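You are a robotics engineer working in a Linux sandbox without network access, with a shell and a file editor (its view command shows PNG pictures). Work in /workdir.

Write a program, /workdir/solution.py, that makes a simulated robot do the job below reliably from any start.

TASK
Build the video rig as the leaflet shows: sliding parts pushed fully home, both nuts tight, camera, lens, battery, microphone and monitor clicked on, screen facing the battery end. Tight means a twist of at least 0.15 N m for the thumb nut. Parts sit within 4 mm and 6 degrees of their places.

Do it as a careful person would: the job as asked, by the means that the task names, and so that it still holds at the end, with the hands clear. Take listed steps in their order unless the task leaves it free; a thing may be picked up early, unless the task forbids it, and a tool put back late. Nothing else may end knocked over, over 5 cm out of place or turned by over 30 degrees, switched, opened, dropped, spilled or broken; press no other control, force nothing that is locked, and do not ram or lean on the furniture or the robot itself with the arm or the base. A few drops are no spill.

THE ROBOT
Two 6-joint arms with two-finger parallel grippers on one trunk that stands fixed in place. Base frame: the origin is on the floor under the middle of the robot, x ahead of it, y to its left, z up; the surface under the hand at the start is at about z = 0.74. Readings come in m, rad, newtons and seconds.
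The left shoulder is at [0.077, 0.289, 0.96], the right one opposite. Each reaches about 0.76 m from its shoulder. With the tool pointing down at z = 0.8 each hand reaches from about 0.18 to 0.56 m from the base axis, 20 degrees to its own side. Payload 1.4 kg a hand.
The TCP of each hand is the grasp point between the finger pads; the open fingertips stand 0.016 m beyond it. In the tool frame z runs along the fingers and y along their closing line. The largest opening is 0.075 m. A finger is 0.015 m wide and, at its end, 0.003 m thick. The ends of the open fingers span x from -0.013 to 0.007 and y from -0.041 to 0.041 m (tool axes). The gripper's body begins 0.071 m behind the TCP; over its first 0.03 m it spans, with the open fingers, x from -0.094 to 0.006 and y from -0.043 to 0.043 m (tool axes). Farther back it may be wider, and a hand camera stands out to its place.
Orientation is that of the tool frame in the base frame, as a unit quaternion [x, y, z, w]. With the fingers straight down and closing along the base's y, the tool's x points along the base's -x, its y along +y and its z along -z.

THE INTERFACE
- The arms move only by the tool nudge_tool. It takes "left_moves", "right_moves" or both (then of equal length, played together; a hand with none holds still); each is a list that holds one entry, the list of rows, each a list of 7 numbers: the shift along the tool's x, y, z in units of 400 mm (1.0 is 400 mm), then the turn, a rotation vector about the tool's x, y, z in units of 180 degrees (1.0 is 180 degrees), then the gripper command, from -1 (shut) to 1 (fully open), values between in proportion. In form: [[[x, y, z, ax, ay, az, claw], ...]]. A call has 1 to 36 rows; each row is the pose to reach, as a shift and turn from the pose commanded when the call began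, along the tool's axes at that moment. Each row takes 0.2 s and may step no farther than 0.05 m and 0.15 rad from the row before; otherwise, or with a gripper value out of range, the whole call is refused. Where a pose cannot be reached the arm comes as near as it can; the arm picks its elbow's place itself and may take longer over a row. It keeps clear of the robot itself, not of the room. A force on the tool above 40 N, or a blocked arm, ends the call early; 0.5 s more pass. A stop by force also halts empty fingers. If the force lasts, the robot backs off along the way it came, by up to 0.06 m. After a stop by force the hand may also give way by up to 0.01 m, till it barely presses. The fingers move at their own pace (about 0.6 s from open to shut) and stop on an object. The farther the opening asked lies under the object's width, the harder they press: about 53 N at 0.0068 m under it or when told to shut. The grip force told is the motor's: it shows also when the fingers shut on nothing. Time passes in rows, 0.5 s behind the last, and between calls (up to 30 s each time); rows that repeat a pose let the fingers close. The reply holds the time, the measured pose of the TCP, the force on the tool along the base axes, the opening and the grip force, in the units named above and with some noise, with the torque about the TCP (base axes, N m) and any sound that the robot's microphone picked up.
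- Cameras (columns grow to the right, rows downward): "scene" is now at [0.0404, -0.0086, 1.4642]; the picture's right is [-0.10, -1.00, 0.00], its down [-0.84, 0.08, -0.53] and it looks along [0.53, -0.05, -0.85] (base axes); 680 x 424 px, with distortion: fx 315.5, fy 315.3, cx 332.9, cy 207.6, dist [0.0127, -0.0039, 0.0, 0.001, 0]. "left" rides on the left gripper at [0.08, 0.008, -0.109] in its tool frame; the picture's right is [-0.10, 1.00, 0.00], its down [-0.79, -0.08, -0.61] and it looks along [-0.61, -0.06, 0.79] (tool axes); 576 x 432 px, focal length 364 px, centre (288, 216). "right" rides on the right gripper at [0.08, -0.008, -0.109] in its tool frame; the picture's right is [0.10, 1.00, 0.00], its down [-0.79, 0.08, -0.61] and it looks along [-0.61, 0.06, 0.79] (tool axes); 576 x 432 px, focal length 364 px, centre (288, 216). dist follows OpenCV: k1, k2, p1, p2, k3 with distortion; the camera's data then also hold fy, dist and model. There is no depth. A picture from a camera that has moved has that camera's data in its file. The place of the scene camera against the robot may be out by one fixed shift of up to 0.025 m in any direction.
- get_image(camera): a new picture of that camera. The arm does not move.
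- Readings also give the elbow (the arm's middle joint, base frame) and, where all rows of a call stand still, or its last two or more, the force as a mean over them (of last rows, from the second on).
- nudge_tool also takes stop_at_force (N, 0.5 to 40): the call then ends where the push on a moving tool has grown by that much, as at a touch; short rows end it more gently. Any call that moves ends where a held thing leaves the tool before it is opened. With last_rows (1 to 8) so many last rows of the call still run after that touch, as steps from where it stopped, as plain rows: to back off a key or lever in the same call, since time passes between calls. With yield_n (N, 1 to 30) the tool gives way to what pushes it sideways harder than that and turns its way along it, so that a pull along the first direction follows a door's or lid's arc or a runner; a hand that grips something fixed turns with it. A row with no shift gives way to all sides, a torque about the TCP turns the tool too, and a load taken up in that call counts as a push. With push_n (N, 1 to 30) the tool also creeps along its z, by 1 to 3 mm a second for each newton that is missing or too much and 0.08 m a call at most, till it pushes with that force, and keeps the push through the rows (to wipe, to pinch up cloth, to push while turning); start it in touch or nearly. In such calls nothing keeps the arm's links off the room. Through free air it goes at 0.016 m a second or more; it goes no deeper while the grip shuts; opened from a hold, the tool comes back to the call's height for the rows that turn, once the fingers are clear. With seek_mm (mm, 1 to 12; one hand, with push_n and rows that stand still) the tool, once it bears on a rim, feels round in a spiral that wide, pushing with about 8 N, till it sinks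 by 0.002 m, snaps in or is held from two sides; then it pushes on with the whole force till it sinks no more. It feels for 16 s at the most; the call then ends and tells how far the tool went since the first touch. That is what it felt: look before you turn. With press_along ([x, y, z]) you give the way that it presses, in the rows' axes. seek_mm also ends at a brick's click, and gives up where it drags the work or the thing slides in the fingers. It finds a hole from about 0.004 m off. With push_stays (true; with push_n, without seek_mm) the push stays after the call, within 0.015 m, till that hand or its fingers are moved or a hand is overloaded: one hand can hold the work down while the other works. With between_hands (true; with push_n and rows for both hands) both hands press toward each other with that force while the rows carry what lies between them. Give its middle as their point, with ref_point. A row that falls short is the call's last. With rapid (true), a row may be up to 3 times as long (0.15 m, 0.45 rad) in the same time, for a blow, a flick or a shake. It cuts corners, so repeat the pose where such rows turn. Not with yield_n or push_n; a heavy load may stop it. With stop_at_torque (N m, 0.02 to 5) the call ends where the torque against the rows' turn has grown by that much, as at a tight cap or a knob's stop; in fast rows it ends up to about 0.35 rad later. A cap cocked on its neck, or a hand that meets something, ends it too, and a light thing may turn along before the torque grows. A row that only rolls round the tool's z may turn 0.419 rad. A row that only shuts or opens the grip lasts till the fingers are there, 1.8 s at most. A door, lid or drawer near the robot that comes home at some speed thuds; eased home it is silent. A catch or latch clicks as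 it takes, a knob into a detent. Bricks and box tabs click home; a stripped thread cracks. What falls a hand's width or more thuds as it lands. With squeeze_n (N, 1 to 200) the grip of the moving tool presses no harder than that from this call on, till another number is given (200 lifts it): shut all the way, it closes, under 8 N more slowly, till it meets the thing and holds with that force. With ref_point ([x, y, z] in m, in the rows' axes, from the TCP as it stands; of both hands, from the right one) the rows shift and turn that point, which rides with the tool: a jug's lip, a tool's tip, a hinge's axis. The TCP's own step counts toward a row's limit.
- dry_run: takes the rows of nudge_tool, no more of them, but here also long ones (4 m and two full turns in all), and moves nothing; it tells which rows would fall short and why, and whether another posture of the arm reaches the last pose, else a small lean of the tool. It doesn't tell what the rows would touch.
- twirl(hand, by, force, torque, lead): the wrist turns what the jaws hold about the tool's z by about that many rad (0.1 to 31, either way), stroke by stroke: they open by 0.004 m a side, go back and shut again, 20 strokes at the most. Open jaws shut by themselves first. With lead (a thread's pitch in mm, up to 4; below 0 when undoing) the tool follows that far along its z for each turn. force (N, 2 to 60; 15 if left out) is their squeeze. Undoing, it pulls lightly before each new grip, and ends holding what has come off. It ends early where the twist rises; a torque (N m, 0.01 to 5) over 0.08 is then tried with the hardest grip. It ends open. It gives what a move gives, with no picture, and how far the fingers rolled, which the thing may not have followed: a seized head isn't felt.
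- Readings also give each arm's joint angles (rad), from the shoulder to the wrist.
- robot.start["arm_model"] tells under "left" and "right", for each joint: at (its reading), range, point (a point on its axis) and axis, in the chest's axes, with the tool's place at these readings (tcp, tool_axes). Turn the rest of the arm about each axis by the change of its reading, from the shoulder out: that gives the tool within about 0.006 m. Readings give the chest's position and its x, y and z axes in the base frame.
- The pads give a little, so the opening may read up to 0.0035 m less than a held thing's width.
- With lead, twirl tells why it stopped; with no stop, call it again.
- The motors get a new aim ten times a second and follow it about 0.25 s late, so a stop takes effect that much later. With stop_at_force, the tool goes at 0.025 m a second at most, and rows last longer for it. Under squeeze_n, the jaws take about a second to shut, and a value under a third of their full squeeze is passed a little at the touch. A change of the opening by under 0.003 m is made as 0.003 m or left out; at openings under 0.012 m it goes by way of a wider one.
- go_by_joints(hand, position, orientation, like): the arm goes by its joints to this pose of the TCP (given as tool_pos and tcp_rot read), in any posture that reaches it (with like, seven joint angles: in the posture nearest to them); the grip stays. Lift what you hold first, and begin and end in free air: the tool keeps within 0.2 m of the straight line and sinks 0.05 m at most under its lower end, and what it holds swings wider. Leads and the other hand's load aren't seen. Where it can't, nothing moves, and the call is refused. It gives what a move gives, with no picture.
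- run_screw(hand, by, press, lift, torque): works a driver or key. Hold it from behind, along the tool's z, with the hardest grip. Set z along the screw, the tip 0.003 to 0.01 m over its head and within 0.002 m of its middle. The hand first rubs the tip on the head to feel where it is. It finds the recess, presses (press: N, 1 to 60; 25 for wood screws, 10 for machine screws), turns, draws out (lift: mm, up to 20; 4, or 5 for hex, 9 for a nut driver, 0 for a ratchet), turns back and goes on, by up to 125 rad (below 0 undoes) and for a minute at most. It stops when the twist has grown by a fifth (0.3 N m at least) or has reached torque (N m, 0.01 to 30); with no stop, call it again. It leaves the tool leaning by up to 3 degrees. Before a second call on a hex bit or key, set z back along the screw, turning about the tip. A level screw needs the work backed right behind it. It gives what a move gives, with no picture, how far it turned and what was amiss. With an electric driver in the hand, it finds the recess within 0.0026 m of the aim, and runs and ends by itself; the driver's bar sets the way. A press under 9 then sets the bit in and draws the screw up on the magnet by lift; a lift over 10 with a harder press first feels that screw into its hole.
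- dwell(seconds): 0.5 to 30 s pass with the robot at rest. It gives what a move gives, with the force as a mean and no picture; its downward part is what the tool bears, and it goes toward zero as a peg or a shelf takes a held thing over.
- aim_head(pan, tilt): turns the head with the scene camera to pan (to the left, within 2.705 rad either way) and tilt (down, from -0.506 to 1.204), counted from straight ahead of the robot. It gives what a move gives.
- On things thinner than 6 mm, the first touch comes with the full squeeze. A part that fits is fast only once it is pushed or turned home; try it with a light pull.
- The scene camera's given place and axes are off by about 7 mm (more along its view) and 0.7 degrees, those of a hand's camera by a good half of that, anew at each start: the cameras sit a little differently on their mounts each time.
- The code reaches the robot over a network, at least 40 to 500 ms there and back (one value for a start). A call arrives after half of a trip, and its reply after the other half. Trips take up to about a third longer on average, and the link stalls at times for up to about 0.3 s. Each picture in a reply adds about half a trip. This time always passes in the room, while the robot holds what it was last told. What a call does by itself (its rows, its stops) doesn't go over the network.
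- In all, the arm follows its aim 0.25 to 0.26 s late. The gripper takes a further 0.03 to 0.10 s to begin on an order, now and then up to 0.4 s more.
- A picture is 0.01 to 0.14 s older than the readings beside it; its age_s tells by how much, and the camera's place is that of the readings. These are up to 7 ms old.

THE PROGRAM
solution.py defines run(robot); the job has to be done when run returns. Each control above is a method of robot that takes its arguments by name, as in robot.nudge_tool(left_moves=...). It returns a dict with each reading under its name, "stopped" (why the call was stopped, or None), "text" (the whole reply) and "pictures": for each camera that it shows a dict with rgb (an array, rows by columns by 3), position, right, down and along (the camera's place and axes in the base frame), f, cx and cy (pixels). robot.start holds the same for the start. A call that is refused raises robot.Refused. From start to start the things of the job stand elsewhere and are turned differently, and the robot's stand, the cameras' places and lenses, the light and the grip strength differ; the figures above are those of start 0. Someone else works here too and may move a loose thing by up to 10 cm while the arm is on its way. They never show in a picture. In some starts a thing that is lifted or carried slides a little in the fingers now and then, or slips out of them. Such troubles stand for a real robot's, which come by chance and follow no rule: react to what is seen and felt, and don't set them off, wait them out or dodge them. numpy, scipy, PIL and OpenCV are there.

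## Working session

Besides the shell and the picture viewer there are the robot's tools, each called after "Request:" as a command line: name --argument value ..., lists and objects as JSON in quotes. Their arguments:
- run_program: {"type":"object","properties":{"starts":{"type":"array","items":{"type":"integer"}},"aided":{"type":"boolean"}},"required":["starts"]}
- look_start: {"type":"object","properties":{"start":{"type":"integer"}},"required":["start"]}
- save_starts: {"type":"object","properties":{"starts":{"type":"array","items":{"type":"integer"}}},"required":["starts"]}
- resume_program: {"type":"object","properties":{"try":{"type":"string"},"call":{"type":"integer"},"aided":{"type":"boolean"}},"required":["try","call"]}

Start 0 reads:
clock: 0.0
left_tool_pos: [0.3119, 0.1142, 0.9725]
left_tcp_rot: [0.0, 1.0, 0.013, -0.008]
left_wrist_force: [0.0, 1.1, 0.3]
left_moment: [0.02, 0.01, -0.01]
left_gripper_width: 0.0751
left_gripper_force: 0.1
left_joint angles: [0.567, 0.321, 0.0, 1.482, 1.365, 1.585, 0.567]
left_elbow: [0.1469, 0.2439, 1.2101]
right_tool_pos: [0.3025, -0.1438, 0.9726]
right_tcp_rot: [-0.003, 1.0, -0.002, 0.004]
right_wrist_force: [-0.9, 0.4, -0.4]
right_moment: [-0.01, -0.02, 0.01]
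right_gripper_width: 0.0751
right_gripper_force: 0.0
right_joint angles: [0.504, 0.201, 0.0, 1.632, 1.304, 1.58, 0.496]
right_elbow: [0.1238, -0.2651, 1.2191]
chest position: [-0.0001, -0.0001, 0.9599]
chest axes: [[1.0, -0.0002, 0.0], [0.0002, 1.0, 0.0], [0.0, 0.0, 1.0]]
head pan, tilt: [-0.099, 1.009]
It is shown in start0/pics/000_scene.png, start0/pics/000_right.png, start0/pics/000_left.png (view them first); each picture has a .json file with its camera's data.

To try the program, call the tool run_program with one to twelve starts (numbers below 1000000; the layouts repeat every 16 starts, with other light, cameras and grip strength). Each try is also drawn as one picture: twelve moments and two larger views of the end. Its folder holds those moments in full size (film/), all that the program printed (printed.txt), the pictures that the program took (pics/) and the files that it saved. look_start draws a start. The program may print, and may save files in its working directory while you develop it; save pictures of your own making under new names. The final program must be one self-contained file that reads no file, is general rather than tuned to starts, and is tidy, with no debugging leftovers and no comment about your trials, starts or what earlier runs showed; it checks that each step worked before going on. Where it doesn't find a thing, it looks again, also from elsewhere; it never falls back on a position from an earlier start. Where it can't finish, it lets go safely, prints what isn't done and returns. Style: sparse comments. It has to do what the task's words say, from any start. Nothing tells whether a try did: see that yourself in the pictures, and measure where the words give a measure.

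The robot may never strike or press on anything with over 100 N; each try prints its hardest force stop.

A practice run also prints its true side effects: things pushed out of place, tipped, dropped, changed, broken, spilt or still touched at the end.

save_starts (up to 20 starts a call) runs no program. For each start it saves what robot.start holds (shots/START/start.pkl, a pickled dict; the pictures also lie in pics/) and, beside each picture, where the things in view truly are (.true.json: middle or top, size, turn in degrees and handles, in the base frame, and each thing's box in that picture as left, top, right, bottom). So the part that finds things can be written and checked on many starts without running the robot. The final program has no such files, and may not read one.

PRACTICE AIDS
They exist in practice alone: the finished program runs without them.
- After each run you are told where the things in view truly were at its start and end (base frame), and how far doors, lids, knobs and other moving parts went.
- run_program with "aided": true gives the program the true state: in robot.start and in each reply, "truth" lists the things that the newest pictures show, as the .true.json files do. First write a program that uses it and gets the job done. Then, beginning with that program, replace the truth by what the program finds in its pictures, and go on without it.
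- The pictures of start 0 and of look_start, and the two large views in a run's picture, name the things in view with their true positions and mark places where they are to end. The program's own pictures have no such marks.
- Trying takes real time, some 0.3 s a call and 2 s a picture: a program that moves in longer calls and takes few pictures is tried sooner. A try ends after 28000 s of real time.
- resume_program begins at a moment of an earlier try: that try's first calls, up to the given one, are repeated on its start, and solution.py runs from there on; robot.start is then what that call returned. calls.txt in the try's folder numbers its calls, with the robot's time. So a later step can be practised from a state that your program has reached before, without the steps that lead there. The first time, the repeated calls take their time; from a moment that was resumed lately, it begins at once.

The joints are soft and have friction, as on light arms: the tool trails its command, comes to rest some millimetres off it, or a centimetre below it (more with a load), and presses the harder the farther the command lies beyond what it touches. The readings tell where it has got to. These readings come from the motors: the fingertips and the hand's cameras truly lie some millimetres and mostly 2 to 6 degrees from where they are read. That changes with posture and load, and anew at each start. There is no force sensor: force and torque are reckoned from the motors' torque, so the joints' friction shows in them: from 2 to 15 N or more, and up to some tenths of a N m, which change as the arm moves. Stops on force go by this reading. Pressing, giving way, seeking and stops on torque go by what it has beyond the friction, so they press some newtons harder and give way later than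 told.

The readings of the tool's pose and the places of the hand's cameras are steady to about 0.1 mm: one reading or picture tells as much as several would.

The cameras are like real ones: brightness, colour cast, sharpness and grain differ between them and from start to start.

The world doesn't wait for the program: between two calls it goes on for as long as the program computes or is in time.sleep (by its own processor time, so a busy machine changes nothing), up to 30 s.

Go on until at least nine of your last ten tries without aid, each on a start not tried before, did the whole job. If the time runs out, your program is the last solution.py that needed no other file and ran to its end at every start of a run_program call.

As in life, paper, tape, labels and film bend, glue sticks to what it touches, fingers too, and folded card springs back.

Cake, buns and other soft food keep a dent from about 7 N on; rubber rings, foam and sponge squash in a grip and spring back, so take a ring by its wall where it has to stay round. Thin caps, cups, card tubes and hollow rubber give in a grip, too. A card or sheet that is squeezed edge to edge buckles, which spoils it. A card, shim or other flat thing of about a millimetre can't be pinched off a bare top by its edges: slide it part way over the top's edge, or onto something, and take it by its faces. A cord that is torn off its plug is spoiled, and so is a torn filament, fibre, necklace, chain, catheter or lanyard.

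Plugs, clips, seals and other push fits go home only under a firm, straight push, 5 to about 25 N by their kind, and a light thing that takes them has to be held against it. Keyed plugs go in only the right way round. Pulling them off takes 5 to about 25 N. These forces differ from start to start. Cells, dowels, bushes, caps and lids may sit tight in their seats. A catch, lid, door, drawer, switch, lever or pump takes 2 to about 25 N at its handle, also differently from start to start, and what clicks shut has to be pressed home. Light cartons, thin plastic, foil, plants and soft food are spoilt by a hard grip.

```bash
cd /workdir; ls -laR . | head -50; cat start0/pics/*.json; nproc; free -g; python3 --version
```

```text
.:
total 16
drwxr-xr-x  4 agent agent 4096 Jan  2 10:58 .
drwxr-xr-x 22 root  root  4096 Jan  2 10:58 ..
drwxr-xr-x  2 agent agent 4096 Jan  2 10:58 pics
drwxr-xr-x  3 agent agent 4096 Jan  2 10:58 start0

./pics:
total 8
drwxr-xr-x 2 agent agent 4096 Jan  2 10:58 .
drwxr-xr-x 4 agent agent 4096 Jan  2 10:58 ..

./start0:
total 12
drwxr-xr-x 3 agent agent 4096 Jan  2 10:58 .
drwxr-xr-x 4 agent agent 4096 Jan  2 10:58 ..
drwxr-xr-x 2 agent agent 4096 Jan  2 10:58 pics

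./start0/pics:
total 1048
drwxr-xr-x 2 agent agent   4096 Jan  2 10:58 .
drwxr-xr-x 3 agent agent   4096 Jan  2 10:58 ..
-rw-r--r-- 1 agent agent    197 Jan  1  1970 000_left.json
-rw-r--r-- 1 agent agent 370383 Jan  1  1970 000_left.png
-rw-r--r-- 1 agent agent    198 Jan  1  1970 000_right.json
-rw-r--r-- 1 agent agent 289223 Jan  1  1970 000_right.png
-rw-r--r-- 1 agent agent    272 Jan  1  1970 000_scene.json
-rw-r--r-- 1 agent agent 387598 Jan  1  1970 000_scene.png
{"position": [0.2332, 0.1202, 1.0846], "right": [0.0983, 0.9948, 0.024], "down": [0.7953, -0.0931, 0.599], "along": [0.5981, -0.0398, -0.8004], "f": 364.1, "cx": 288.0, "cy": 216.0, "age_s": 0.114}{"position": [0.2213, -0.1531, 1.08], "right": [-0.1054, 0.9945, -0.0062], "down": [0.7797, 0.0864, 0.6201], "along": [0.6172, 0.0605, -0.7844], "f": 364.1, "cx": 288.0, "cy": 216.0, "age_s": 0.133}{"position": [0.0404, -0.0086, 1.4642], "right": [-0.0993, -0.9951, 0.0], "down": [-0.8416, 0.084, -0.5336], "along": [0.5309, -0.053, -0.8457], "f": 315.5, "cx": 332.9, "cy": 207.6, "fy": 315.3, "dist": [0.0127, -0.0039, 0.0, 0.001, 0], "model": "radial", "age_s": 0.129}2
               total        used        free      shared  buff/cache   available
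Mem:               3           0           3           0           0           3
Swap:              0           0           0
Python 3.13.15
```

View /workdir/start0/pics/000_scene.png

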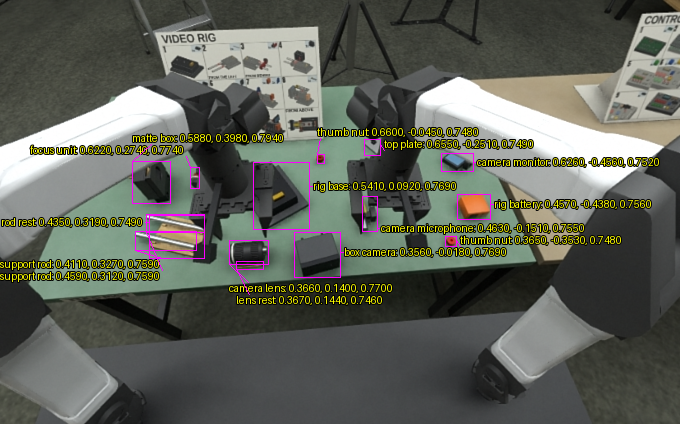

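View /workdir/start0/pics/000_right.png

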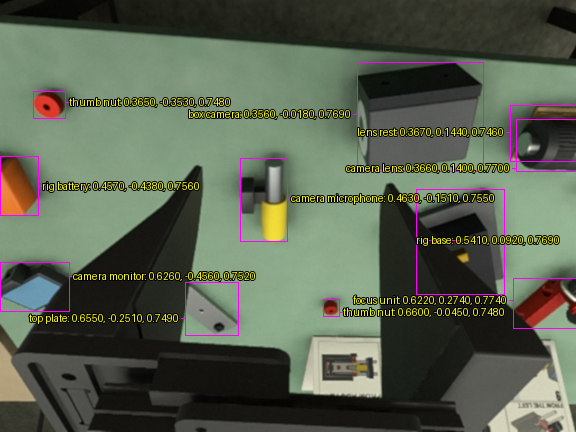

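View /workdir/start0/pics/000_left.png

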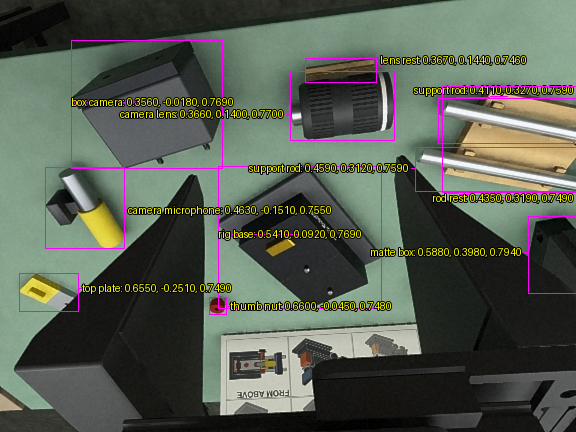

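Request:
save_starts --starts '[0,1,2,3,4,5,6,7,8,9,10,11,12,13,14,15]'

```text
shots/0: start.pkl, pics/000_scene.true.json, pics/000_right.true.json, pics/000_left.true.json
shots/1: start.pkl, pics/000_scene.true.json, pics/000_right.true.json, pics/000_left.true.json
shots/2: start.pkl, pics/000_scene.true.json, pics/000_right.true.json, pics/000_left.true.json
shots/3: start.pkl, pics/000_scene.true.json, pics/000_right.true.json, pics/000_left.true.json
shots/4: start.pkl, pics/000_scene.true.json, pics/000_right.true.json, pics/000_left.true.json
shots/5: start.pkl, pics/000_scene.true.json, pics/000_right.true.json, pics/000_left.true.json
shots/6: start.pkl, pics/000_scene.true.json, pics/000_right.true.json, pics/000_left.true.json
shots/7: start.pkl, pics/000_scene.true.json, pics/000_right.true.json, pics/000_left.true.json
shots/8: start.pkl, pics/000_scene.true.json, pics/000_right.true.json, pics/000_left.true.json
shots/9: start.pkl, pics/000_scene.true.json, pics/000_right.true.json, pics/000_left.true.json
shots/10: start.pkl, pics/000_scene.true.json, pics/000_right.true.json, pics/000_left.true.json
shots/11: start.pkl, pics/000_scene.true.json, pics/000_right.true.json, pics/000_left.true.json
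shots/12: start.pkl, pics/000_scene.true.json, pics/000_right.true.json, pics/000_left.true.json
shots/13: start.pkl, pics/000_scene.true.json, pics/000_right.true.json, pics/000_left.true.json
shots/14: start.pkl, pics/000_scene.true.json, pics/000_right.true.json, pics/000_left.true.json
shots/15: start.pkl, pics/000_scene.true.json, pics/000_right.true.json, pics/000_left.true.json
```

Request:
look_start --start 1

```text
clock: 0.0
left_tool_pos: [0.3084, 0.3699, 0.97]
left_tcp_rot: [-0.002, 1.0, 0.0, -0.009]
left_wrist_force: [0.6, -0.2, -0.8]
left_moment: [0.0, 0.07, -0.01]
left_gripper_width: 0.0751
left_gripper_force: 0.1
left_joint angles: [-0.234, 0.126, 0.0, 1.735, 1.299, 1.576, -0.23]
left_elbow: [0.1118, 0.3119, 1.2219]
right_tool_pos: [0.3277, -0.3278, 1.0146]
right_tcp_rot: [-0.007, 1.0, 0.005, 0.004]
right_wrist_force: [0.0, 0.7, -0.8]
right_moment: [0.06, 0.0, 0.03]
right_gripper_width: 0.0751
right_gripper_force: 0.1
right_joint angles: [-0.093, 0.157, 0.0, 1.517, 1.461, 1.56, -0.106]
right_elbow: [0.121, -0.3061, 1.2209]
chest position: [-0.0002, -0.0, 0.9598]
chest axes: [[1.0, -0.0002, 0.0], [0.0002, 1.0, 0.0], [0.0, 0.0, 1.0]]
head pan, tilt: [-0.126, 1.115]
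pictures: runs/002_start1/pics/000_scene.png, runs/002_start1/pics/000_right.png, runs/002_start1/pics/000_left.png
```

View /workdir/runs/002_start1/pics/000_scene.png

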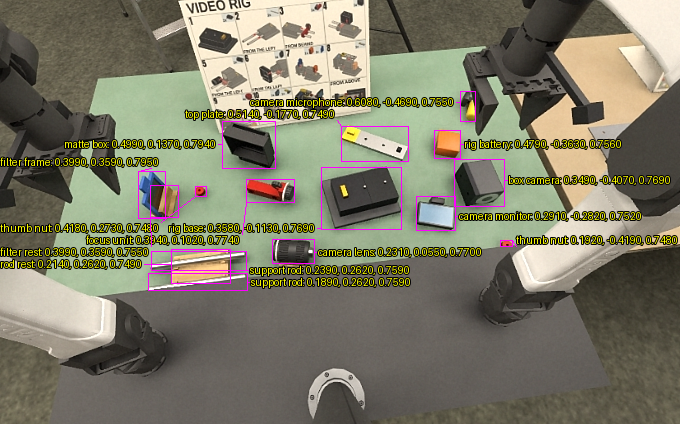

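```bash
cd /workdir; ls shots/0/pics; cat shots/0/pics/000_scene.true.json; echo; python3 -c "
import pickle
d=pickle.load(open('shots/0/start.pkl','rb'))
for k,v in d.items():
    if k!='pictures': print(k, ':', v)
print({k:{kk:(vv if kk!='rgb' else vv.shape) for kk,vv in v.items()} for k,v in d['pictures'].items()})
"; pip list 2>/dev/null; which gcc g++ cc clang
```

```text
000_left.json
000_left.png
000_left.true.json
000_right.json
000_right.png
000_right.true.json
000_scene.json
000_scene.png
000_scene.true.json
{"time_s": 0.0, "things": [{"name": "rig base", "centre": [0.541, 0.092, 0.769], "size": [0.165, 0.13, 0.058], "yaw": -150.0, "tilt": 0, "foot_top_z": [0.74, 0.798], "box": [253, 162, 309, 229]}, {"name": "support rod", "centre": [0.411, 0.327, 0.759], "size": [0.015, 0.015, 0.2], "yaw": 162.0, "tilt": 90, "foot_top_z": [0.752, 0.767], "box": [135, 231, 196, 250]}, {"name": "support rod", "centre": [0.459, 0.312, 0.759], "size": [0.015, 0.015, 0.2], "yaw": 162.0, "tilt": 90, "foot_top_z": [0.752, 0.767], "box": [146, 214, 204, 232]}, {"name": "focus unit", "centre": [0.622, 0.274, 0.774], "size": [0.046, 0.115, 0.069], "yaw": -104.0, "tilt": 0, "foot_top_z": [0.74, 0.809], "box": [190, 167, 199, 188]}, {"name": "matte box", "centre": [0.588, 0.398, 0.794], "size": [0.04, 0.104, 0.109], "yaw": -81.0, "tilt": 0, "foot_top_z": [0.74, 0.849], "box": [132, 161, 170, 203]}, {"name": "top plate", "centre": [0.655, -0.251, 0.749], "size": [0.172, 0.044, 0.018], "yaw": 36.0, "tilt": 0, "foot_top_z": [0.74, 0.758], "box": [364, 139, 380, 155]}, {"name": "box camera", "centre": [0.356, -0.018, 0.769], "size": [0.09, 0.058, 0.088], "yaw": 102.0, "tilt": 90, "foot_top_z": [0.74, 0.798], "box": [294, 232, 340, 277]}, {"name": "camera lens", "centre": [0.366, 0.14, 0.77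], "size": [0.048, 0.048, 0.083], "yaw": -179.0, "tilt": 90, "foot_top_z": [0.744, 0.796], "box": [229, 240, 268, 264]}, {"name": "rig battery", "centre": [0.457, -0.438, 0.756], "size": [0.032, 0.056, 0.06], "yaw": 93.0, "tilt": 90, "foot_top_z": [0.74, 0.772], "box": [457, 194, 490, 219]}, {"name": "thumb nut", "centre": [0.365, -0.353, 0.748], "size": [0.022, 0.022, 0.016], "yaw": -66.0, "tilt": 0, "foot_top_z": [0.74, 0.756], "box": [445, 236, 456, 246]}, {"name": "thumb nut", "centre": [0.66, -0.045, 0.748], "size": [0.022, 0.022, 0.016], "yaw": -89.0, "tilt": 0, "foot_top_z": [0.74, 0.756], "box": [317, 154, 324, 163]}, {"name": "camera microphone", "centre": [0.463, -0.151, 0.755], "size": [0.103, 0.03, 0.05], "yaw": -177.0, "tilt": 92, "foot_top_z": [0.739, 0.771], "box": [362, 196, 377, 231]}, {"name": "camera monitor", "centre": [0.626, -0.456, 0.752], "size": [0.03, 0.084, 0.068], "yaw": 35.0, "tilt": 97, "foot_top_z": [0.733, 0.772], "box": [441, 153, 473, 171]}, {"name": "lens rest", "centre": [0.367, 0.144, 0.746], "size": [0.06, 0.06, 0.013], "yaw": -88.0, "tilt": 0, "foot_top_z": [0.74, 0.753], "box": [236, 261, 263, 269]}, {"name": "rod rest", "centre": [0.435, 0.319, 0.749], "size": [0.12, 0.09, 0.018], "yaw": -108.0, "tilt": 0, "foot_top_z": [0.74, 0.758], "box": [149, 215, 204, 258]}]}
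stopped : None
text : clock: 0.0
left_tool_pos: [0.3119, 0.1142, 0.9725]
left_tcp_rot: [0.0, 1.0, 0.013, -0.008]
left_wrist_force: [0.0, 1.1, 0.3]
left_moment: [0.02, 0.01, -0.01]
left_gripper_width: 0.0751
left_gripper_force: 0.1
left_joint angles: [0.567, 0.321, 0.0, 1.482, 1.365, 1.585, 0.567]
left_elbow: [0.1469, 0.2439, 1.2101]
right_tool_pos: [0.3025, -0.1438, 0.9726]
right_tcp_rot: [-0.003, 1.0, -0.002, 0.004]
right_wrist_force: [-0.9, 0.4, -0.4]
right_moment: [-0.01, -0.02, 0.01]
right_gripper_width: 0.0751
right_gripper_force: 0.0
right_joint angles: [0.504, 0.201, 0.0, 1.632, 1.304, 1.58, 0.496]
right_elbow: [0.1238, -0.2651, 1.2191]
chest position: [-0.0001, -0.0001, 0.9599]
chest axes: [[1.0, -0.0002, 0.0], [0.0002, 1.0, 0.0], [0.0, 0.0, 1.0]]
head pan, tilt: [-0.099, 1.009]
clock : 0.0
left_tool_pos : [0.3119, 0.1142, 0.9725]
left_tcp_rot : [0.0, 1.0, 0.013, -0.008]
left_wrist_force : [0.0, 1.1, 0.3]
left_moment : [0.02, 0.01, -0.01]
left_gripper_width : 0.0751
left_gripper_force : 0.1
left_joint angles : [0.567, 0.321, 0.0, 1.482, 1.365, 1.585, 0.567]
left_elbow : [0.1469, 0.2439, 1.2101]
right_tool_pos : [0.3025, -0.1438, 0.9726]
right_tcp_rot : [-0.003, 1.0, -0.002, 0.004]
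right_wrist_force : [-0.9, 0.4, -0.4]
right_moment : [-0.01, -0.02, 0.01]
right_gripper_width : 0.0751
right_gripper_force : 0.0
right_joint angles : [0.504, 0.201, 0.0, 1.632, 1.304, 1.58, 0.496]
right_elbow : [0.1238, -0.2651, 1.2191]
chest position : [-0.0001, -0.0001, 0.9599]
chest axes : [[1.0, -0.0002, 0.0], [0.0002, 1.0, 0.0], [0.0, 0.0, 1.0]]
head pan, tilt : [-0.099, 1.009]
arm_model : {'left': {'at': [0.56706, 0.32166, 0.0, 1.48248, 1.36485, 1.58441, 0.56653], 'range': [[-2.58309, 3.01942], [-1.53589, 2.05949], [0.0, 0.0], [0.03491, 3.05433], [-1.53589, 1.53589], [0.03491, 3.10669], [-2.05949, 2.05949]], 'point': [[0.06, 0.3, -0.0409], [0.0769, 0.2892, 0.0], [0.0769, 0.2892, 0.0], [0.1473, 0.2444, 0.2505], [0.36, 0.1089, 0.2522], [0.3916, 0.0888, 0.1771], [0.3578, 0.1109, 0.1429]], 'axis': [[0.0, 0.0, -1.0], [0.5372, 0.8435, 0.0], [0.0, 0.0, 0.0], [0.5372, 0.8435, 0.0], [0.5372, 0.8435, 0.0], [0.8432, -0.537, -0.0275], [0.0158, -0.0263, 0.9995]], 'slides': [False, False, False, False, False, False, False], 'tcp': [0.3117, 0.1144, 0.0127], 'tool_axes': [[-0.9999, 0.0005, 0.0159], [0.001, 0.9997, 0.0263], [-0.0158, 0.0263, -0.9995]]}, 'right': {'at': [0.50423, 0.20124, 0.0, 1.63153, 1.30289, 1.57882, 0.49637], 'range': [[-2.58309, 3.01942], [-1.53589, 2.05949], [0.0, 0.0], [0.03491, 3.05433], [-1.53589, 1.53589], [0.03491, 3.10669], [-2.05949, 2.05949]], 'point': [[0.06, -0.3, -0.0409], [0.0775, -0.2903, 0.0], [0.0775, -0.2903, 0.0], [0.1237, -0.2648, 0.2587], [0.3445, -0.143, 0.2532], [0.3795, -0.1237, 0.1794], [0.3452, -0.1429, 0.1439]], 'axis': [[0.0, 0.0, 1.0], [-0.4831, 0.8756, 0.0], [0.0, 0.0, 0.0], [-0.4831, 0.8756, 0.0], [-0.4831, 0.8756, 0.0], [-0.8756, -0.4831, -0.0059], [0.009, -0.0041, -1.0]], 'slides': [False, False, False, False, False, False, False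], 'tcp': [0.3024, -0.1438, 0.0125], 'tool_axes': [[-0.9999, -0.0079, -0.009], [-0.0078, 1.0, -0.0042], [0.009, -0.0041, -1.0]]}}
{'scene': {'position': array([ 0.0404, -0.0086,  1.4642]), 'right': array([-0.0993, -0.9951,  0.    ]), 'down': array([-0.8416,  0.084 , -0.5336]), 'along': array([ 0.5309, -0.053 , -0.8457]), 'f': 315.5, 'cx': 332.9, 'cy': 207.6, 'fy': 315.3, 'dist': array([ 0.0127, -0.0039,  0.    ,  0.001 ,  0.    ]), 'model': 'radial', 'age_s': 0.129, 'rgb': (424, 680, 3)}, 'right': {'position': array([ 0.2213, -0.1531,  1.08  ]), 'right': array([-0.1054,  0.9945, -0.0062]), 'down': array([0.7797, 0.0864, 0.6201]), 'along': array([ 0.6172,  0.0605, -0.7844]), 'f': 364.1, 'cx': 288.0, 'cy': 216.0, 'age_s': 0.133, 'rgb': (432, 576, 3)}, 'left': {'position': array([0.2332, 0.1202, 1.0846]), 'right': array([0.0983, 0.9948, 0.024 ]), 'down': array([ 0.7953, -0.0931,  0.599 ]), 'along': array([ 0.5981, -0.0398, -0.8004]), 'f': 364.1, 'cx': 288.0, 'cy': 216.0, 'age_s': 0.114, 'rgb': (432, 576, 3)}}which: no gcc in (/usr/local/sbin:/usr/local/bin:/usr/sbin:/usr/bin:/sbin:/bin)
which: no g++ in (/usr/local/sbin:/usr/local/bin:/usr/sbin:/usr/bin:/sbin:/bin)
which: no cc in (/usr/local/sbin:/usr/local/bin:/usr/sbin:/usr/bin:/sbin:/bin)
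which: no clang in (/usr/local/sbin:/usr/local/bin:/usr/sbin:/usr/bin:/sbin:/bin)
```

```bash
cd /workdir; mkdir -p tmp; python3 -c "
import json,cv2,numpy as np
for s in range(16):
    d=json.load(open(f'shots/{s}/pics/000_scene.true.json'))
    print('---',s)
    for t in d['things']:
        print('  ',t['name'][:14].ljust(14),*t['centre'],'|',*t['size'],'|',int(t['yaw']),t['tilt'], *[f'{k}={v}' for k,v in t.items() if k not in('name','centre','size','yaw','tilt','box','foot_top_z')]) if s in (1,2,3) else None
    print(len(d['things']), sorted(set(t['name'] for t in d['things'])-set(t['name'] for t in json.load(open('shots/0/pics/000_scene.true.json'))['things'])))
for k in range(4):
    ims=[cv2.imread(f'shots/{s}/pics/000_scene.png') for s in range(4*k,4*k+4)]
    cv2.imwrite(f'tmp/m{k}.png',np.vstack([np.hstack(ims[:2]),np.hstack(ims[2:])]))
"; python3 -c "
import numpy,scipy,cv2,PIL;print(numpy.__version__,scipy.__version__,cv2.__version__,PIL.__version__)
import importlib
for m in ['matplotlib','torch','sklearn','numba','skimage','mujoco']:
    print(m, importlib.util.find_spec(m) is not None)
"; lscpu | head -30
```

```text
--- 0
15 []
--- 1
   rig base       0.358 -0.113 0.769 | 0.165 0.13 0.058 | 98 0
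   support rod    0.189 0.262 0.759 | 0.015 0.015 0.2 | -179 90
   support rod    0.239 0.262 0.759 | 0.015 0.015 0.2 | -179 90
   focus unit     0.394 0.102 0.774 | 0.046 0.115 0.069 | -24 0
   matte box      0.499 0.137 0.794 | 0.04 0.104 0.109 | -26 0
   filter frame   0.399 0.359 0.795 | 0.007 0.08 0.101 | -96 0
   top plate      0.514 -0.177 0.749 | 0.172 0.044 0.018 | -121 0
   box camera     0.349 -0.407 0.769 | 0.09 0.058 0.088 | 2 90
   camera lens    0.231 0.055 0.77 | 0.048 0.048 0.083 | 168 90
   rig battery    0.479 -0.363 0.756 | 0.032 0.056 0.06 | 160 90
   thumb nut      0.418 0.273 0.748 | 0.022 0.022 0.016 | 108 0
   thumb nut      0.192 -0.419 0.748 | 0.022 0.022 0.016 | 37 0
   camera microph 0.608 -0.469 0.755 | 0.103 0.03 0.05 | -30 92
   camera monitor 0.291 -0.282 0.752 | 0.03 0.084 0.068 | 163 97
   filter rest    0.399 0.359 0.755 | 0.05 0.07 0.03 | -96 0
   rod rest       0.214 0.262 0.749 | 0.12 0.09 0.018 | -89 0
16 ['filter frame', 'filter rest']
--- 2
   rig base       0.49 0.093 0.769 | 0.165 0.13 0.058 | -130 0
   support rod    0.275 0.323 0.759 | 0.015 0.015 0.2 | -155 90
   support rod    0.32 0.344 0.759 | 0.015 0.015 0.2 | -155 90
   focus unit     0.449 0.269 0.774 | 0.046 0.115 0.069 | -91 0
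   matte box      0.595 0.301 0.794 | 0.04 0.104 0.109 | 150 0
   filter frame   0.44 0.43 0.795 | 0.007 0.08 0.101 | -118 0
   top plate      0.676 -0.383 0.749 | 0.172 0.044 0.018 | 118 0
   box camera     0.402 -0.247 0.769 | 0.09 0.058 0.088 | -26 90
   camera lens    0.29 -0.008 0.77 | 0.048 0.048 0.083 | -172 90
   rig battery    0.271 -0.273 0.756 | 0.032 0.056 0.06 | -86 90
   thumb nut      0.259 -0.341 0.748 | 0.022 0.022 0.016 | -29 0
   thumb nut      0.529 -0.071 0.748 | 0.022 0.022 0.016 | 35 0
   camera microph 0.319 -0.437 0.755 | 0.103 0.03 0.05 | 170 92
   camera monitor 0.377 -0.124 0.752 | 0.03 0.084 0.068 | 9 97
   rod rest       0.298 0.334 0.749 | 0.12 0.09 0.018 | -65 0
   filter rest    0.44 0.43 0.755 | 0.05 0.07 0.03 | -118 0
16 ['filter frame', 'filter rest']
--- 3
   rig base       0.435 0.081 0.769 | 0.165 0.13 0.058 | 74 0
   support rod    0.335 0.45 0.759 | 0.015 0.015 0.2 | 150 90
   support rod    0.378 0.426 0.759 | 0.015 0.015 0.2 | 150 90
   focus unit     0.583 0.056 0.774 | 0.046 0.115 0.069 | 172 0
   matte box      0.569 0.339 0.794 | 0.04 0.104 0.109 | -78 0
   filter frame   0.505 0.494 0.795 | 0.007 0.08 0.101 | -60 0
   top plate      0.4 -0.187 0.749 | 0.172 0.044 0.018 | -93 0
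   box camera     0.283 -0.02 0.769 | 0.09 0.058 0.088 | 174 90
   camera lens    0.267 0.161 0.77 | 0.048 0.048 0.083 | -168 90
   rig battery    0.272 -0.252 0.756 | 0.032 0.056 0.06 | -134 90
   thumb nut      0.607 0.229 0.748 | 0.022 0.022 0.016 | 142 0
   thumb nut      0.458 0.254 0.748 | 0.022 0.022 0.016 | 97 0
   camera microph 0.658 -0.128 0.755 | 0.103 0.03 0.05 | -3 92
   camera monitor 0.521 -0.258 0.752 | 0.03 0.084 0.068 | 139 97
   rod rest       0.356 0.438 0.749 | 0.12 0.09 0.018 | -120 0
   filter rest    0.505 0.494 0.755 | 0.05 0.07 0.03 | -60 0
16 ['filter frame', 'filter rest']
--- 4
16 ['filter frame']
--- 5
16 ['filter frame', 'filter rest']
--- 6
16 ['filter frame', 'filter rest']
--- 7
16 ['filter frame', 'filter rest']
--- 8
16 ['filter frame']
--- 9
16 ['filter frame', 'filter rest']
--- 10
16 ['filter frame', 'filter rest']
--- 11
15 ['filter frame', 'filter rest']
--- 12
16 ['filter frame', 'filter rest']
--- 13
16 ['filter frame']
--- 14
16 ['filter frame']
--- 15
16 ['filter frame', 'filter rest']
2.3.5 1.16.1 4.12.0 12.3.0
matplotlib False
torch False
sklearn False
numba False
skimage False
mujoco Truebash: lscpu: command not found
```

View /workdir/tmp/m0.png

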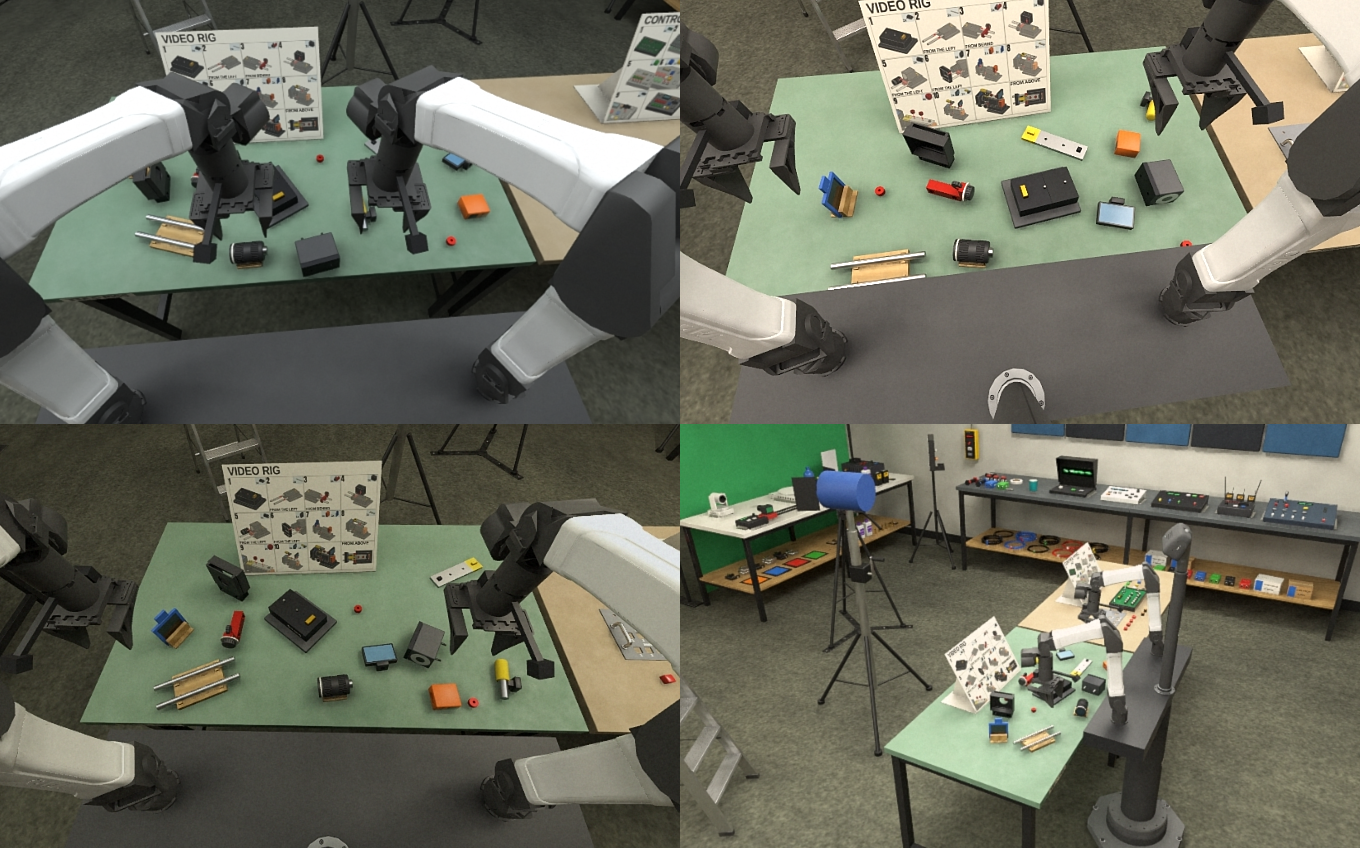

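View /workdir/tmp/m1.png

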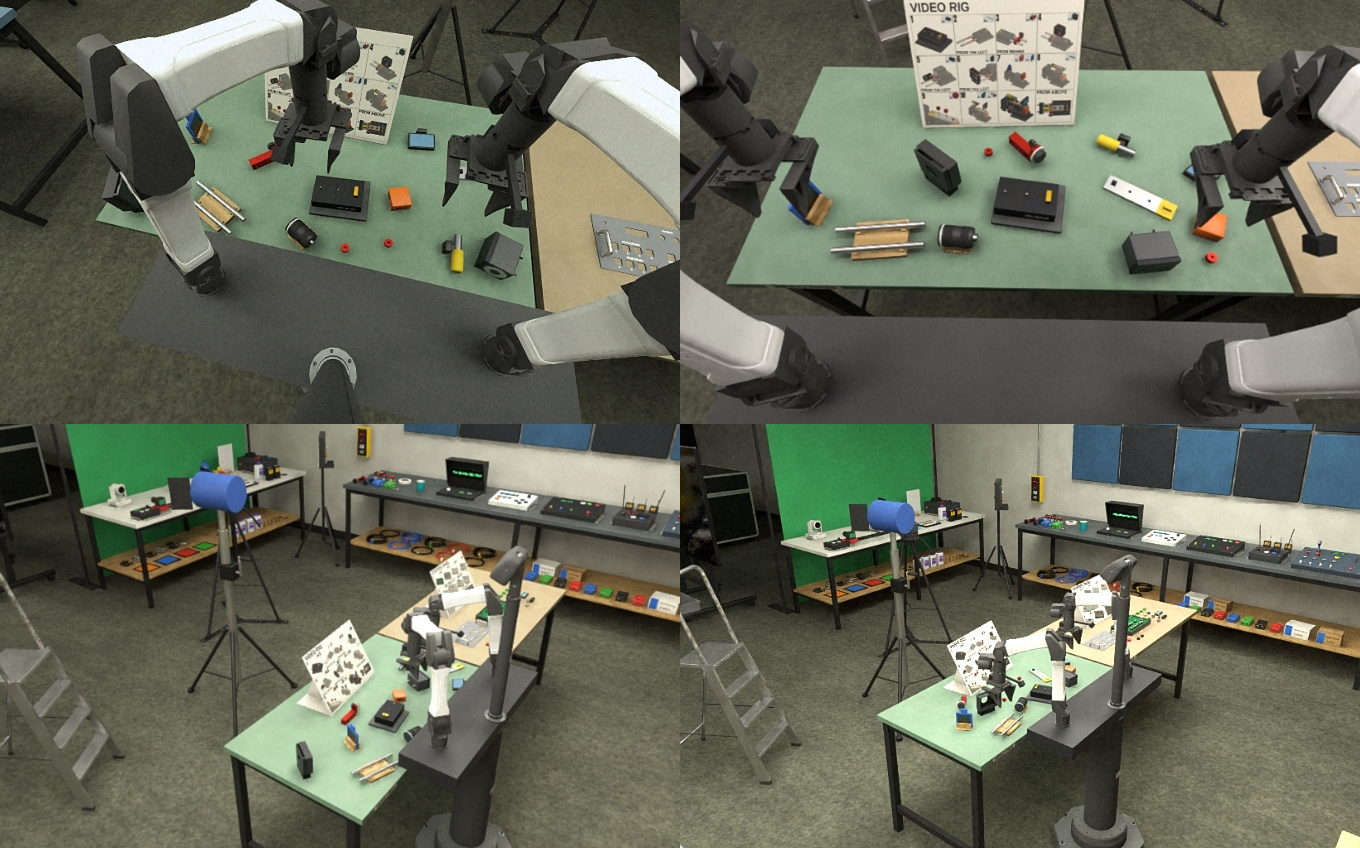

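View /workdir/tmp/m2.png

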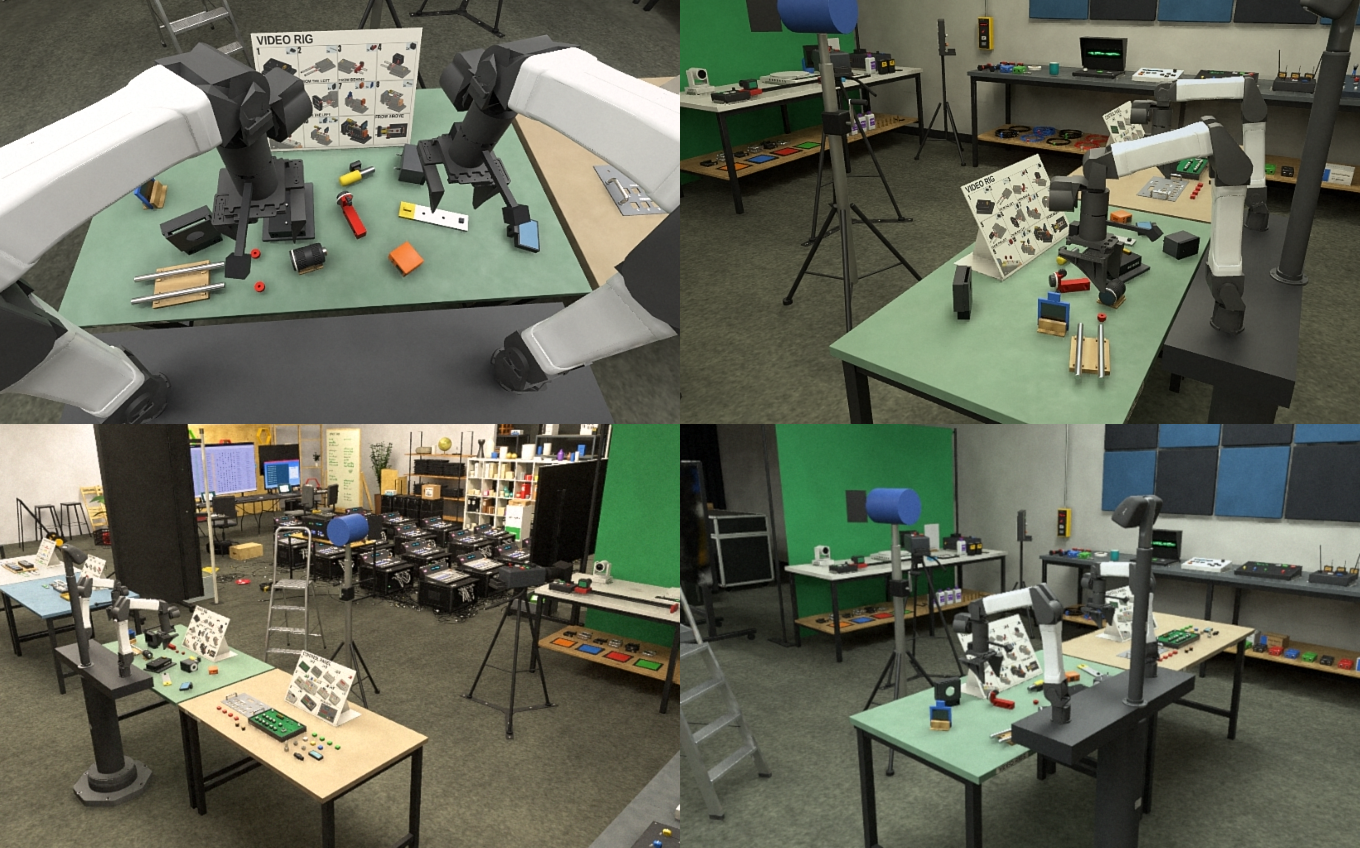

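View /workdir/tmp/m3.png

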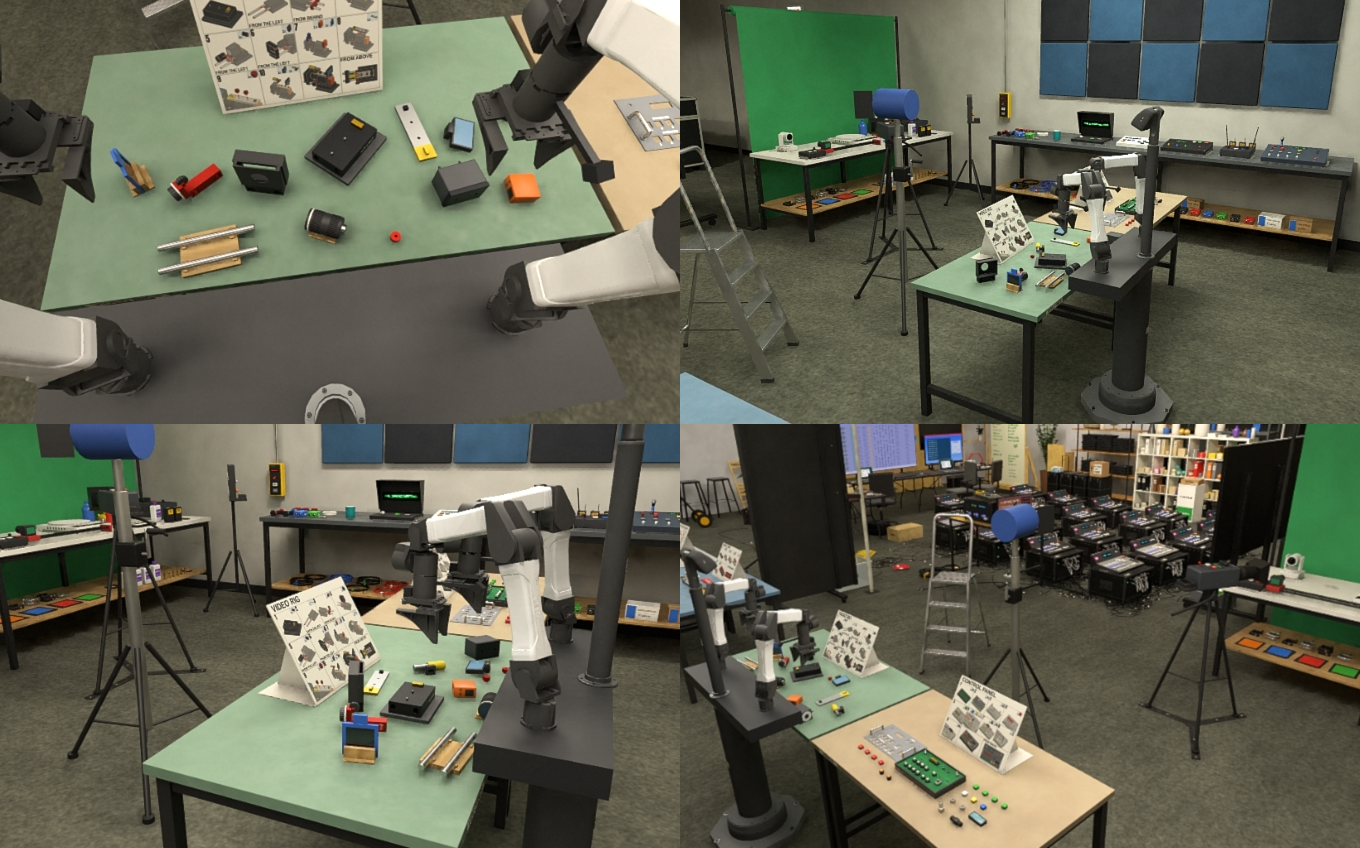

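```bash
cd /workdir; cat > tmp/a.py <<'E'
import pickle,numpy as np,json
from scipy.spatial.transform import Rotation as Ro
def ray(p,u,v):
    d=p['along']+p['right']*(u-p['cx'])/p['f']+p['down']*(v-p['cy'])/p['f']
    return d
def hit(p,u,v,z):
    d=ray(p,u,v); return p['position']+d*(z-p['position'][2])/d[2]
p=pickle.load(open('shots/5/start.pkl','rb'))['pictures']['scene']
for uv in [(921-680,127),(1081-680,124),(823-680,67),(1208-680,71),(727-680,283),(1290-680,294)]: print(hit(p,*uv,0.74))
p=pickle.load(open('shots/2/start.pkl','rb'))['pictures']['scene']
for uv in [(244,574-424),(380,571-424),(158,523-424),(520,524-424),(81,721-424),(586,731-424)]: print(hit(p,*uv,0.74))
for s in range(16):
    th={}
    for c in ['scene','left','right']:
        for t in json.load(open(f'shots/{s}/pics/000_{c}.true.json'))['things']:
            th[(t['name'],tuple(t['centre']))]=t
    print(s,len(th),' '.join(f"{k[0].split()[-1][:4]}({k[1][0]:.2f},{k[1][1]:.2f},{int(t['yaw'])})" for k,t in sorted(th.items()) if 'rest' not in k[0]))
E
python3 tmp/a.py
```

```text
[0.68954043 0.27579023 0.74      ]
[ 0.71086655 -0.17651332  0.74      ]
[0.93400354 0.62704431 0.74      ]
[ 0.94242195 -0.59450695  0.74      ]
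[0.23372417 0.62843393 0.74      ]
[ 0.236874   -0.58723339  0.74      ]
[0.65798107 0.29441819 0.74      ]
[ 0.67644956 -0.14224416  0.74      ]
[0.89254753 0.64443051 0.74      ]
[ 0.90490281 -0.66137282  0.74      ]
[0.19175268 0.61260725 0.74      ]
[ 0.18478361 -0.5991755   0.74      ]
0 15 came(0.36,-0.02,102) lens(0.37,0.14,-179) micr(0.46,-0.15,-177) moni(0.63,-0.46,35) unit(0.62,0.27,-104) box(0.59,0.40,-81) base(0.54,0.09,-150) batt(0.46,-0.44,93) rod(0.41,0.33,162) rod(0.46,0.31,162) nut(0.36,-0.35,-66) nut(0.66,-0.04,-89) plat(0.66,-0.25,36)
1 16 came(0.35,-0.41,2) lens(0.23,0.06,168) micr(0.61,-0.47,-30) moni(0.29,-0.28,163) fram(0.40,0.36,-96) unit(0.39,0.10,-24) box(0.50,0.14,-26) base(0.36,-0.11,98) batt(0.48,-0.36,160) rod(0.19,0.26,-179) rod(0.24,0.26,-179) nut(0.19,-0.42,37) nut(0.42,0.27,108) plat(0.51,-0.18,-121)
2 16 came(0.40,-0.25,-26) lens(0.29,-0.01,-172) micr(0.32,-0.44,170) moni(0.38,-0.12,9) fram(0.44,0.43,-118) unit(0.45,0.27,-91) box(0.59,0.30,150) base(0.49,0.09,-130) batt(0.27,-0.27,-86) rod(0.28,0.32,-155) rod(0.32,0.34,-155) nut(0.26,-0.34,-29) nut(0.53,-0.07,35) plat(0.68,-0.38,118)
3 16 came(0.28,-0.02,174) lens(0.27,0.16,-168) micr(0.66,-0.13,-3) moni(0.52,-0.26,139) fram(0.51,0.49,-60) unit(0.58,0.06,172) box(0.57,0.34,-78) base(0.43,0.08,74) batt(0.27,-0.25,-134) rod(0.34,0.45,150) rod(0.38,0.43,150) nut(0.46,0.25,97) nut(0.61,0.23,142) plat(0.40,-0.19,-93)
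4 16 came(0.29,-0.36,-19) lens(0.24,0.15,151) micr(0.28,-0.24,0) moni(0.64,-0.13,-172) fram(0.51,0.59,-81) unit(0.46,0.33,43) box(0.24,0.66,-69) base(0.38,0.08,-85) batt(0.41,-0.09,19) rod(0.24,0.43,155) rod(0.28,0.41,155) nut(0.23,0.03,-156) nut(0.27,-0.08,29) plat(0.56,-0.32,98)
5 16 came(0.33,-0.30,97) lens(0.35,0.11,175) micr(0.64,-0.28,-120) moni(0.55,-0.49,40) fram(0.43,0.46,-101) unit(0.61,-0.04,-49) box(0.52,0.17,141) base(0.45,-0.05,-98) batt(0.40,-0.46,158) rod(0.33,0.29,-175) rod(0.38,0.29,-175) nut(0.32,-0.44,114) nut(0.61,0.06,12) plat(0.48,-0.32,59)
6 16 came(0.40,-0.17,154) lens(0.22,0.20,160) micr(0.53,-0.28,99) moni(0.23,-0.28,25) fram(0.41,0.38,-115) unit(0.52,0.23,2) box(0.47,0.62,55) base(0.38,0.14,98) batt(0.42,-0.02,-48) rod(0.22,0.47,160) rod(0.27,0.45,160) nut(0.26,-0.03,100) plat(0.34,-0.38,67)
7 16 came(0.38,-0.21,171) lens(0.41,0.15,-160) micr(0.62,0.03,108) moni(0.54,-0.42,-116) fram(0.52,0.47,-60) unit(0.66,0.32,-146) box(0.53,0.29,-15) base(0.39,-0.02,18) batt(0.44,-0.34,-171) rod(0.33,0.33,-172) rod(0.38,0.34,-172) nut(0.53,0.15,-92) nut(0.61,-0.09,102) plat(0.55,-0.20,-19)
8 16 came(0.57,-0.25,165) lens(0.32,0.04,-167) micr(0.56,-0.09,-68) moni(0.35,-0.49,-109) fram(0.52,0.45,-88) unit(0.42,-0.07,110) box(0.38,0.30,-156) base(0.45,0.09,0) batt(0.30,-0.19,-150) rod(0.25,0.33,-173) rod(0.30,0.34,-173) nut(0.26,0.15,108) nut(0.34,0.17,118) plat(0.41,-0.28,-108)
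9 16 came(0.27,-0.26,60) lens(0.36,0.13,173) micr(0.58,-0.04,-100) moni(0.41,-0.37,21) fram(0.45,0.33,-80) unit(0.49,0.13,129) box(0.70,0.37,-152) base(0.41,-0.04,-111) batt(0.52,-0.42,-120) rod(0.31,0.39,-160) rod(0.36,0.40,-160) nut(0.36,0.24,160) nut(0.59,-0.19,83) plat(0.50,-0.25,178)
10 16 came(0.50,-0.24,96) lens(0.39,0.12,175) micr(0.59,-0.16,-94) moni(0.34,-0.47,138) fram(0.44,0.47,-76) unit(0.59,0.19,-177) box(0.51,0.29,5) base(0.38,-0.08,19) batt(0.58,-0.39,61) rod(0.35,0.29,-179) rod(0.41,0.29,-179) nut(0.58,0.07,98) nut(0.60,0.02,120) plat(0.31,-0.28,68)
11 15 came(0.25,-0.27,-90) lens(0.25,0.11,142) micr(0.49,-0.12,94) moni(0.26,-0.40,34) fram(0.51,0.43,-58) unit(0.48,0.13,103) box(0.65,0.27,164) base(0.30,-0.11,76) batt(0.45,-0.31,66) rod(0.22,0.31,169) rod(0.27,0.30,169) nut(0.39,0.02,-110) plat(0.45,-0.46,157)
12 16 came(0.36,-0.33,99) lens(0.29,-0.03,154) micr(0.54,-0.53,44) moni(0.49,-0.39,-111) fram(0.47,0.38,-66) unit(0.43,0.25,-144) box(0.42,0.09,165) base(0.49,-0.10,-45) batt(0.32,-0.48,174) rod(0.25,0.22,-174) rod(0.30,0.22,-174) nut(0.25,-0.17,-13) nut(0.41,-0.45,-156) plat(0.52,-0.28,8)
13 16 came(0.27,-0.41,175) lens(0.27,0.14,171) micr(0.58,-0.09,117) moni(0.62,-0.42,-173) fram(0.43,0.46,-95) unit(0.47,0.34,-115) box(0.60,0.44,-32) base(0.43,0.08,23) batt(0.38,-0.37,173) rod(0.30,0.30,-178) rod(0.35,0.30,-178) nut(0.24,-0.09,140) nut(0.56,0.04,-102) plat(0.52,-0.28,-1)
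14 16 came(0.31,-0.42,48) lens(0.19,0.05,-179) micr(0.42,-0.19,39) moni(0.28,-0.27,2) fram(0.42,0.38,-77) unit(0.46,0.25,106) box(0.53,0.13,-159) base(0.39,0.09,-89) batt(0.28,-0.07,-161) rod(0.21,0.31,173) rod(0.26,0.30,173) nut(0.20,-0.28,-25) nut(0.24,-0.19,-15) plat(0.54,-0.04,-82)
15 16 came(0.22,-0.30,95) lens(0.27,0.11,-150) micr(0.37,-0.38,-106) moni(0.54,-0.10,-93) fram(0.42,0.46,-125) unit(0.41,0.34,-40) box(0.56,0.33,-171) base(0.45,0.12,162) batt(0.26,-0.14,-57) rod(0.24,0.46,-173) rod(0.29,0.46,-173) nut(0.22,0.02,-148) nut(0.51,-0.03,169) plat(0.41,-0.24,179)
```

```bash
cd /workdir; mkdir -p dev; cat > dev/kin.py <<'E'
import numpy as np
from scipy.spatial.transform import Rotation as Rot

def rx(a):
    c,s=np.cos(a),np.sin(a); return np.array([[1,0,0],[0,c,-s],[0,s,c]])
def ry(a):
    c,s=np.cos(a),np.sin(a); return np.array([[c,0,s],[0,1,0],[-s,0,c]])
def rz(a):
    c,s=np.cos(a),np.sin(a); return np.array([[c,-s,0],[s,c,0],[0,0,1]])
def T(R=None,p=None):
    M=np.eye(4)
    if R is not None: M[:3,:3]=R
    if p is not None: M[:3,3]=p
    return M
DOWN=np.diag([-1.,1,-1])
E
cat > solution.py <<'E'
import sys, os, pickle, time
import numpy as np
from scipy.spatial.transform import Rotation as Rot
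def run(robot):
    print(os.getcwd(), os.listdir('.'))
    try:
        print(os.listdir('/workdir'))
    except Exception as e: print(e)
    print([a for a in dir(robot) if not a.startswith('_')])
    def ry(a):
        c,s=np.cos(a),np.sin(a); return np.array([[c,0,s],[0,1,0],[-s,0,c]])
    def rz(a):
        c,s=np.cos(a),np.sin(a); return np.array([[c,-s,0],[s,c,0],[0,0,1]])
    DOWN=np.diag([-1.,1,-1])
    r=robot.nudge_tool(left_moves=[[[0,0,-0.05,0,0,0,1]]])
    print(r['text']); print(r.keys(), r['pictures'].keys())
    r=robot.dry_run(left_moves=[[[0,0,-0.05,0,0,0,1],[0,0,-2,0,0,0,1]]])
    print(r['text']); print(r.keys())
    for pos,pitch,yaw in [((0.5,0.2,1.0),0.6,0),((0.62,0.2,0.98),0.6,0),((0.62,0.1,0.98),0.6,0),((0.62,0.0,0.98),0.6,0),((0.62,0.0,0.88),0.6,0),((0.62,0.1,0.88),0.6,0),((0.62,0.2,0.88),0.6,0)]:
        R=rz(yaw)@ry(-pitch)@DOWN
        try:
            r=robot.go_by_joints(hand='left',position=list(pos),orientation=Rot.from_matrix(R).as_quat().tolist())
            print(r['text'])
            r=robot.get_image(camera='left')
            print(r['text'])
        except robot.Refused as e:
            print('refused',e)
E
```

```text
(no output)
```

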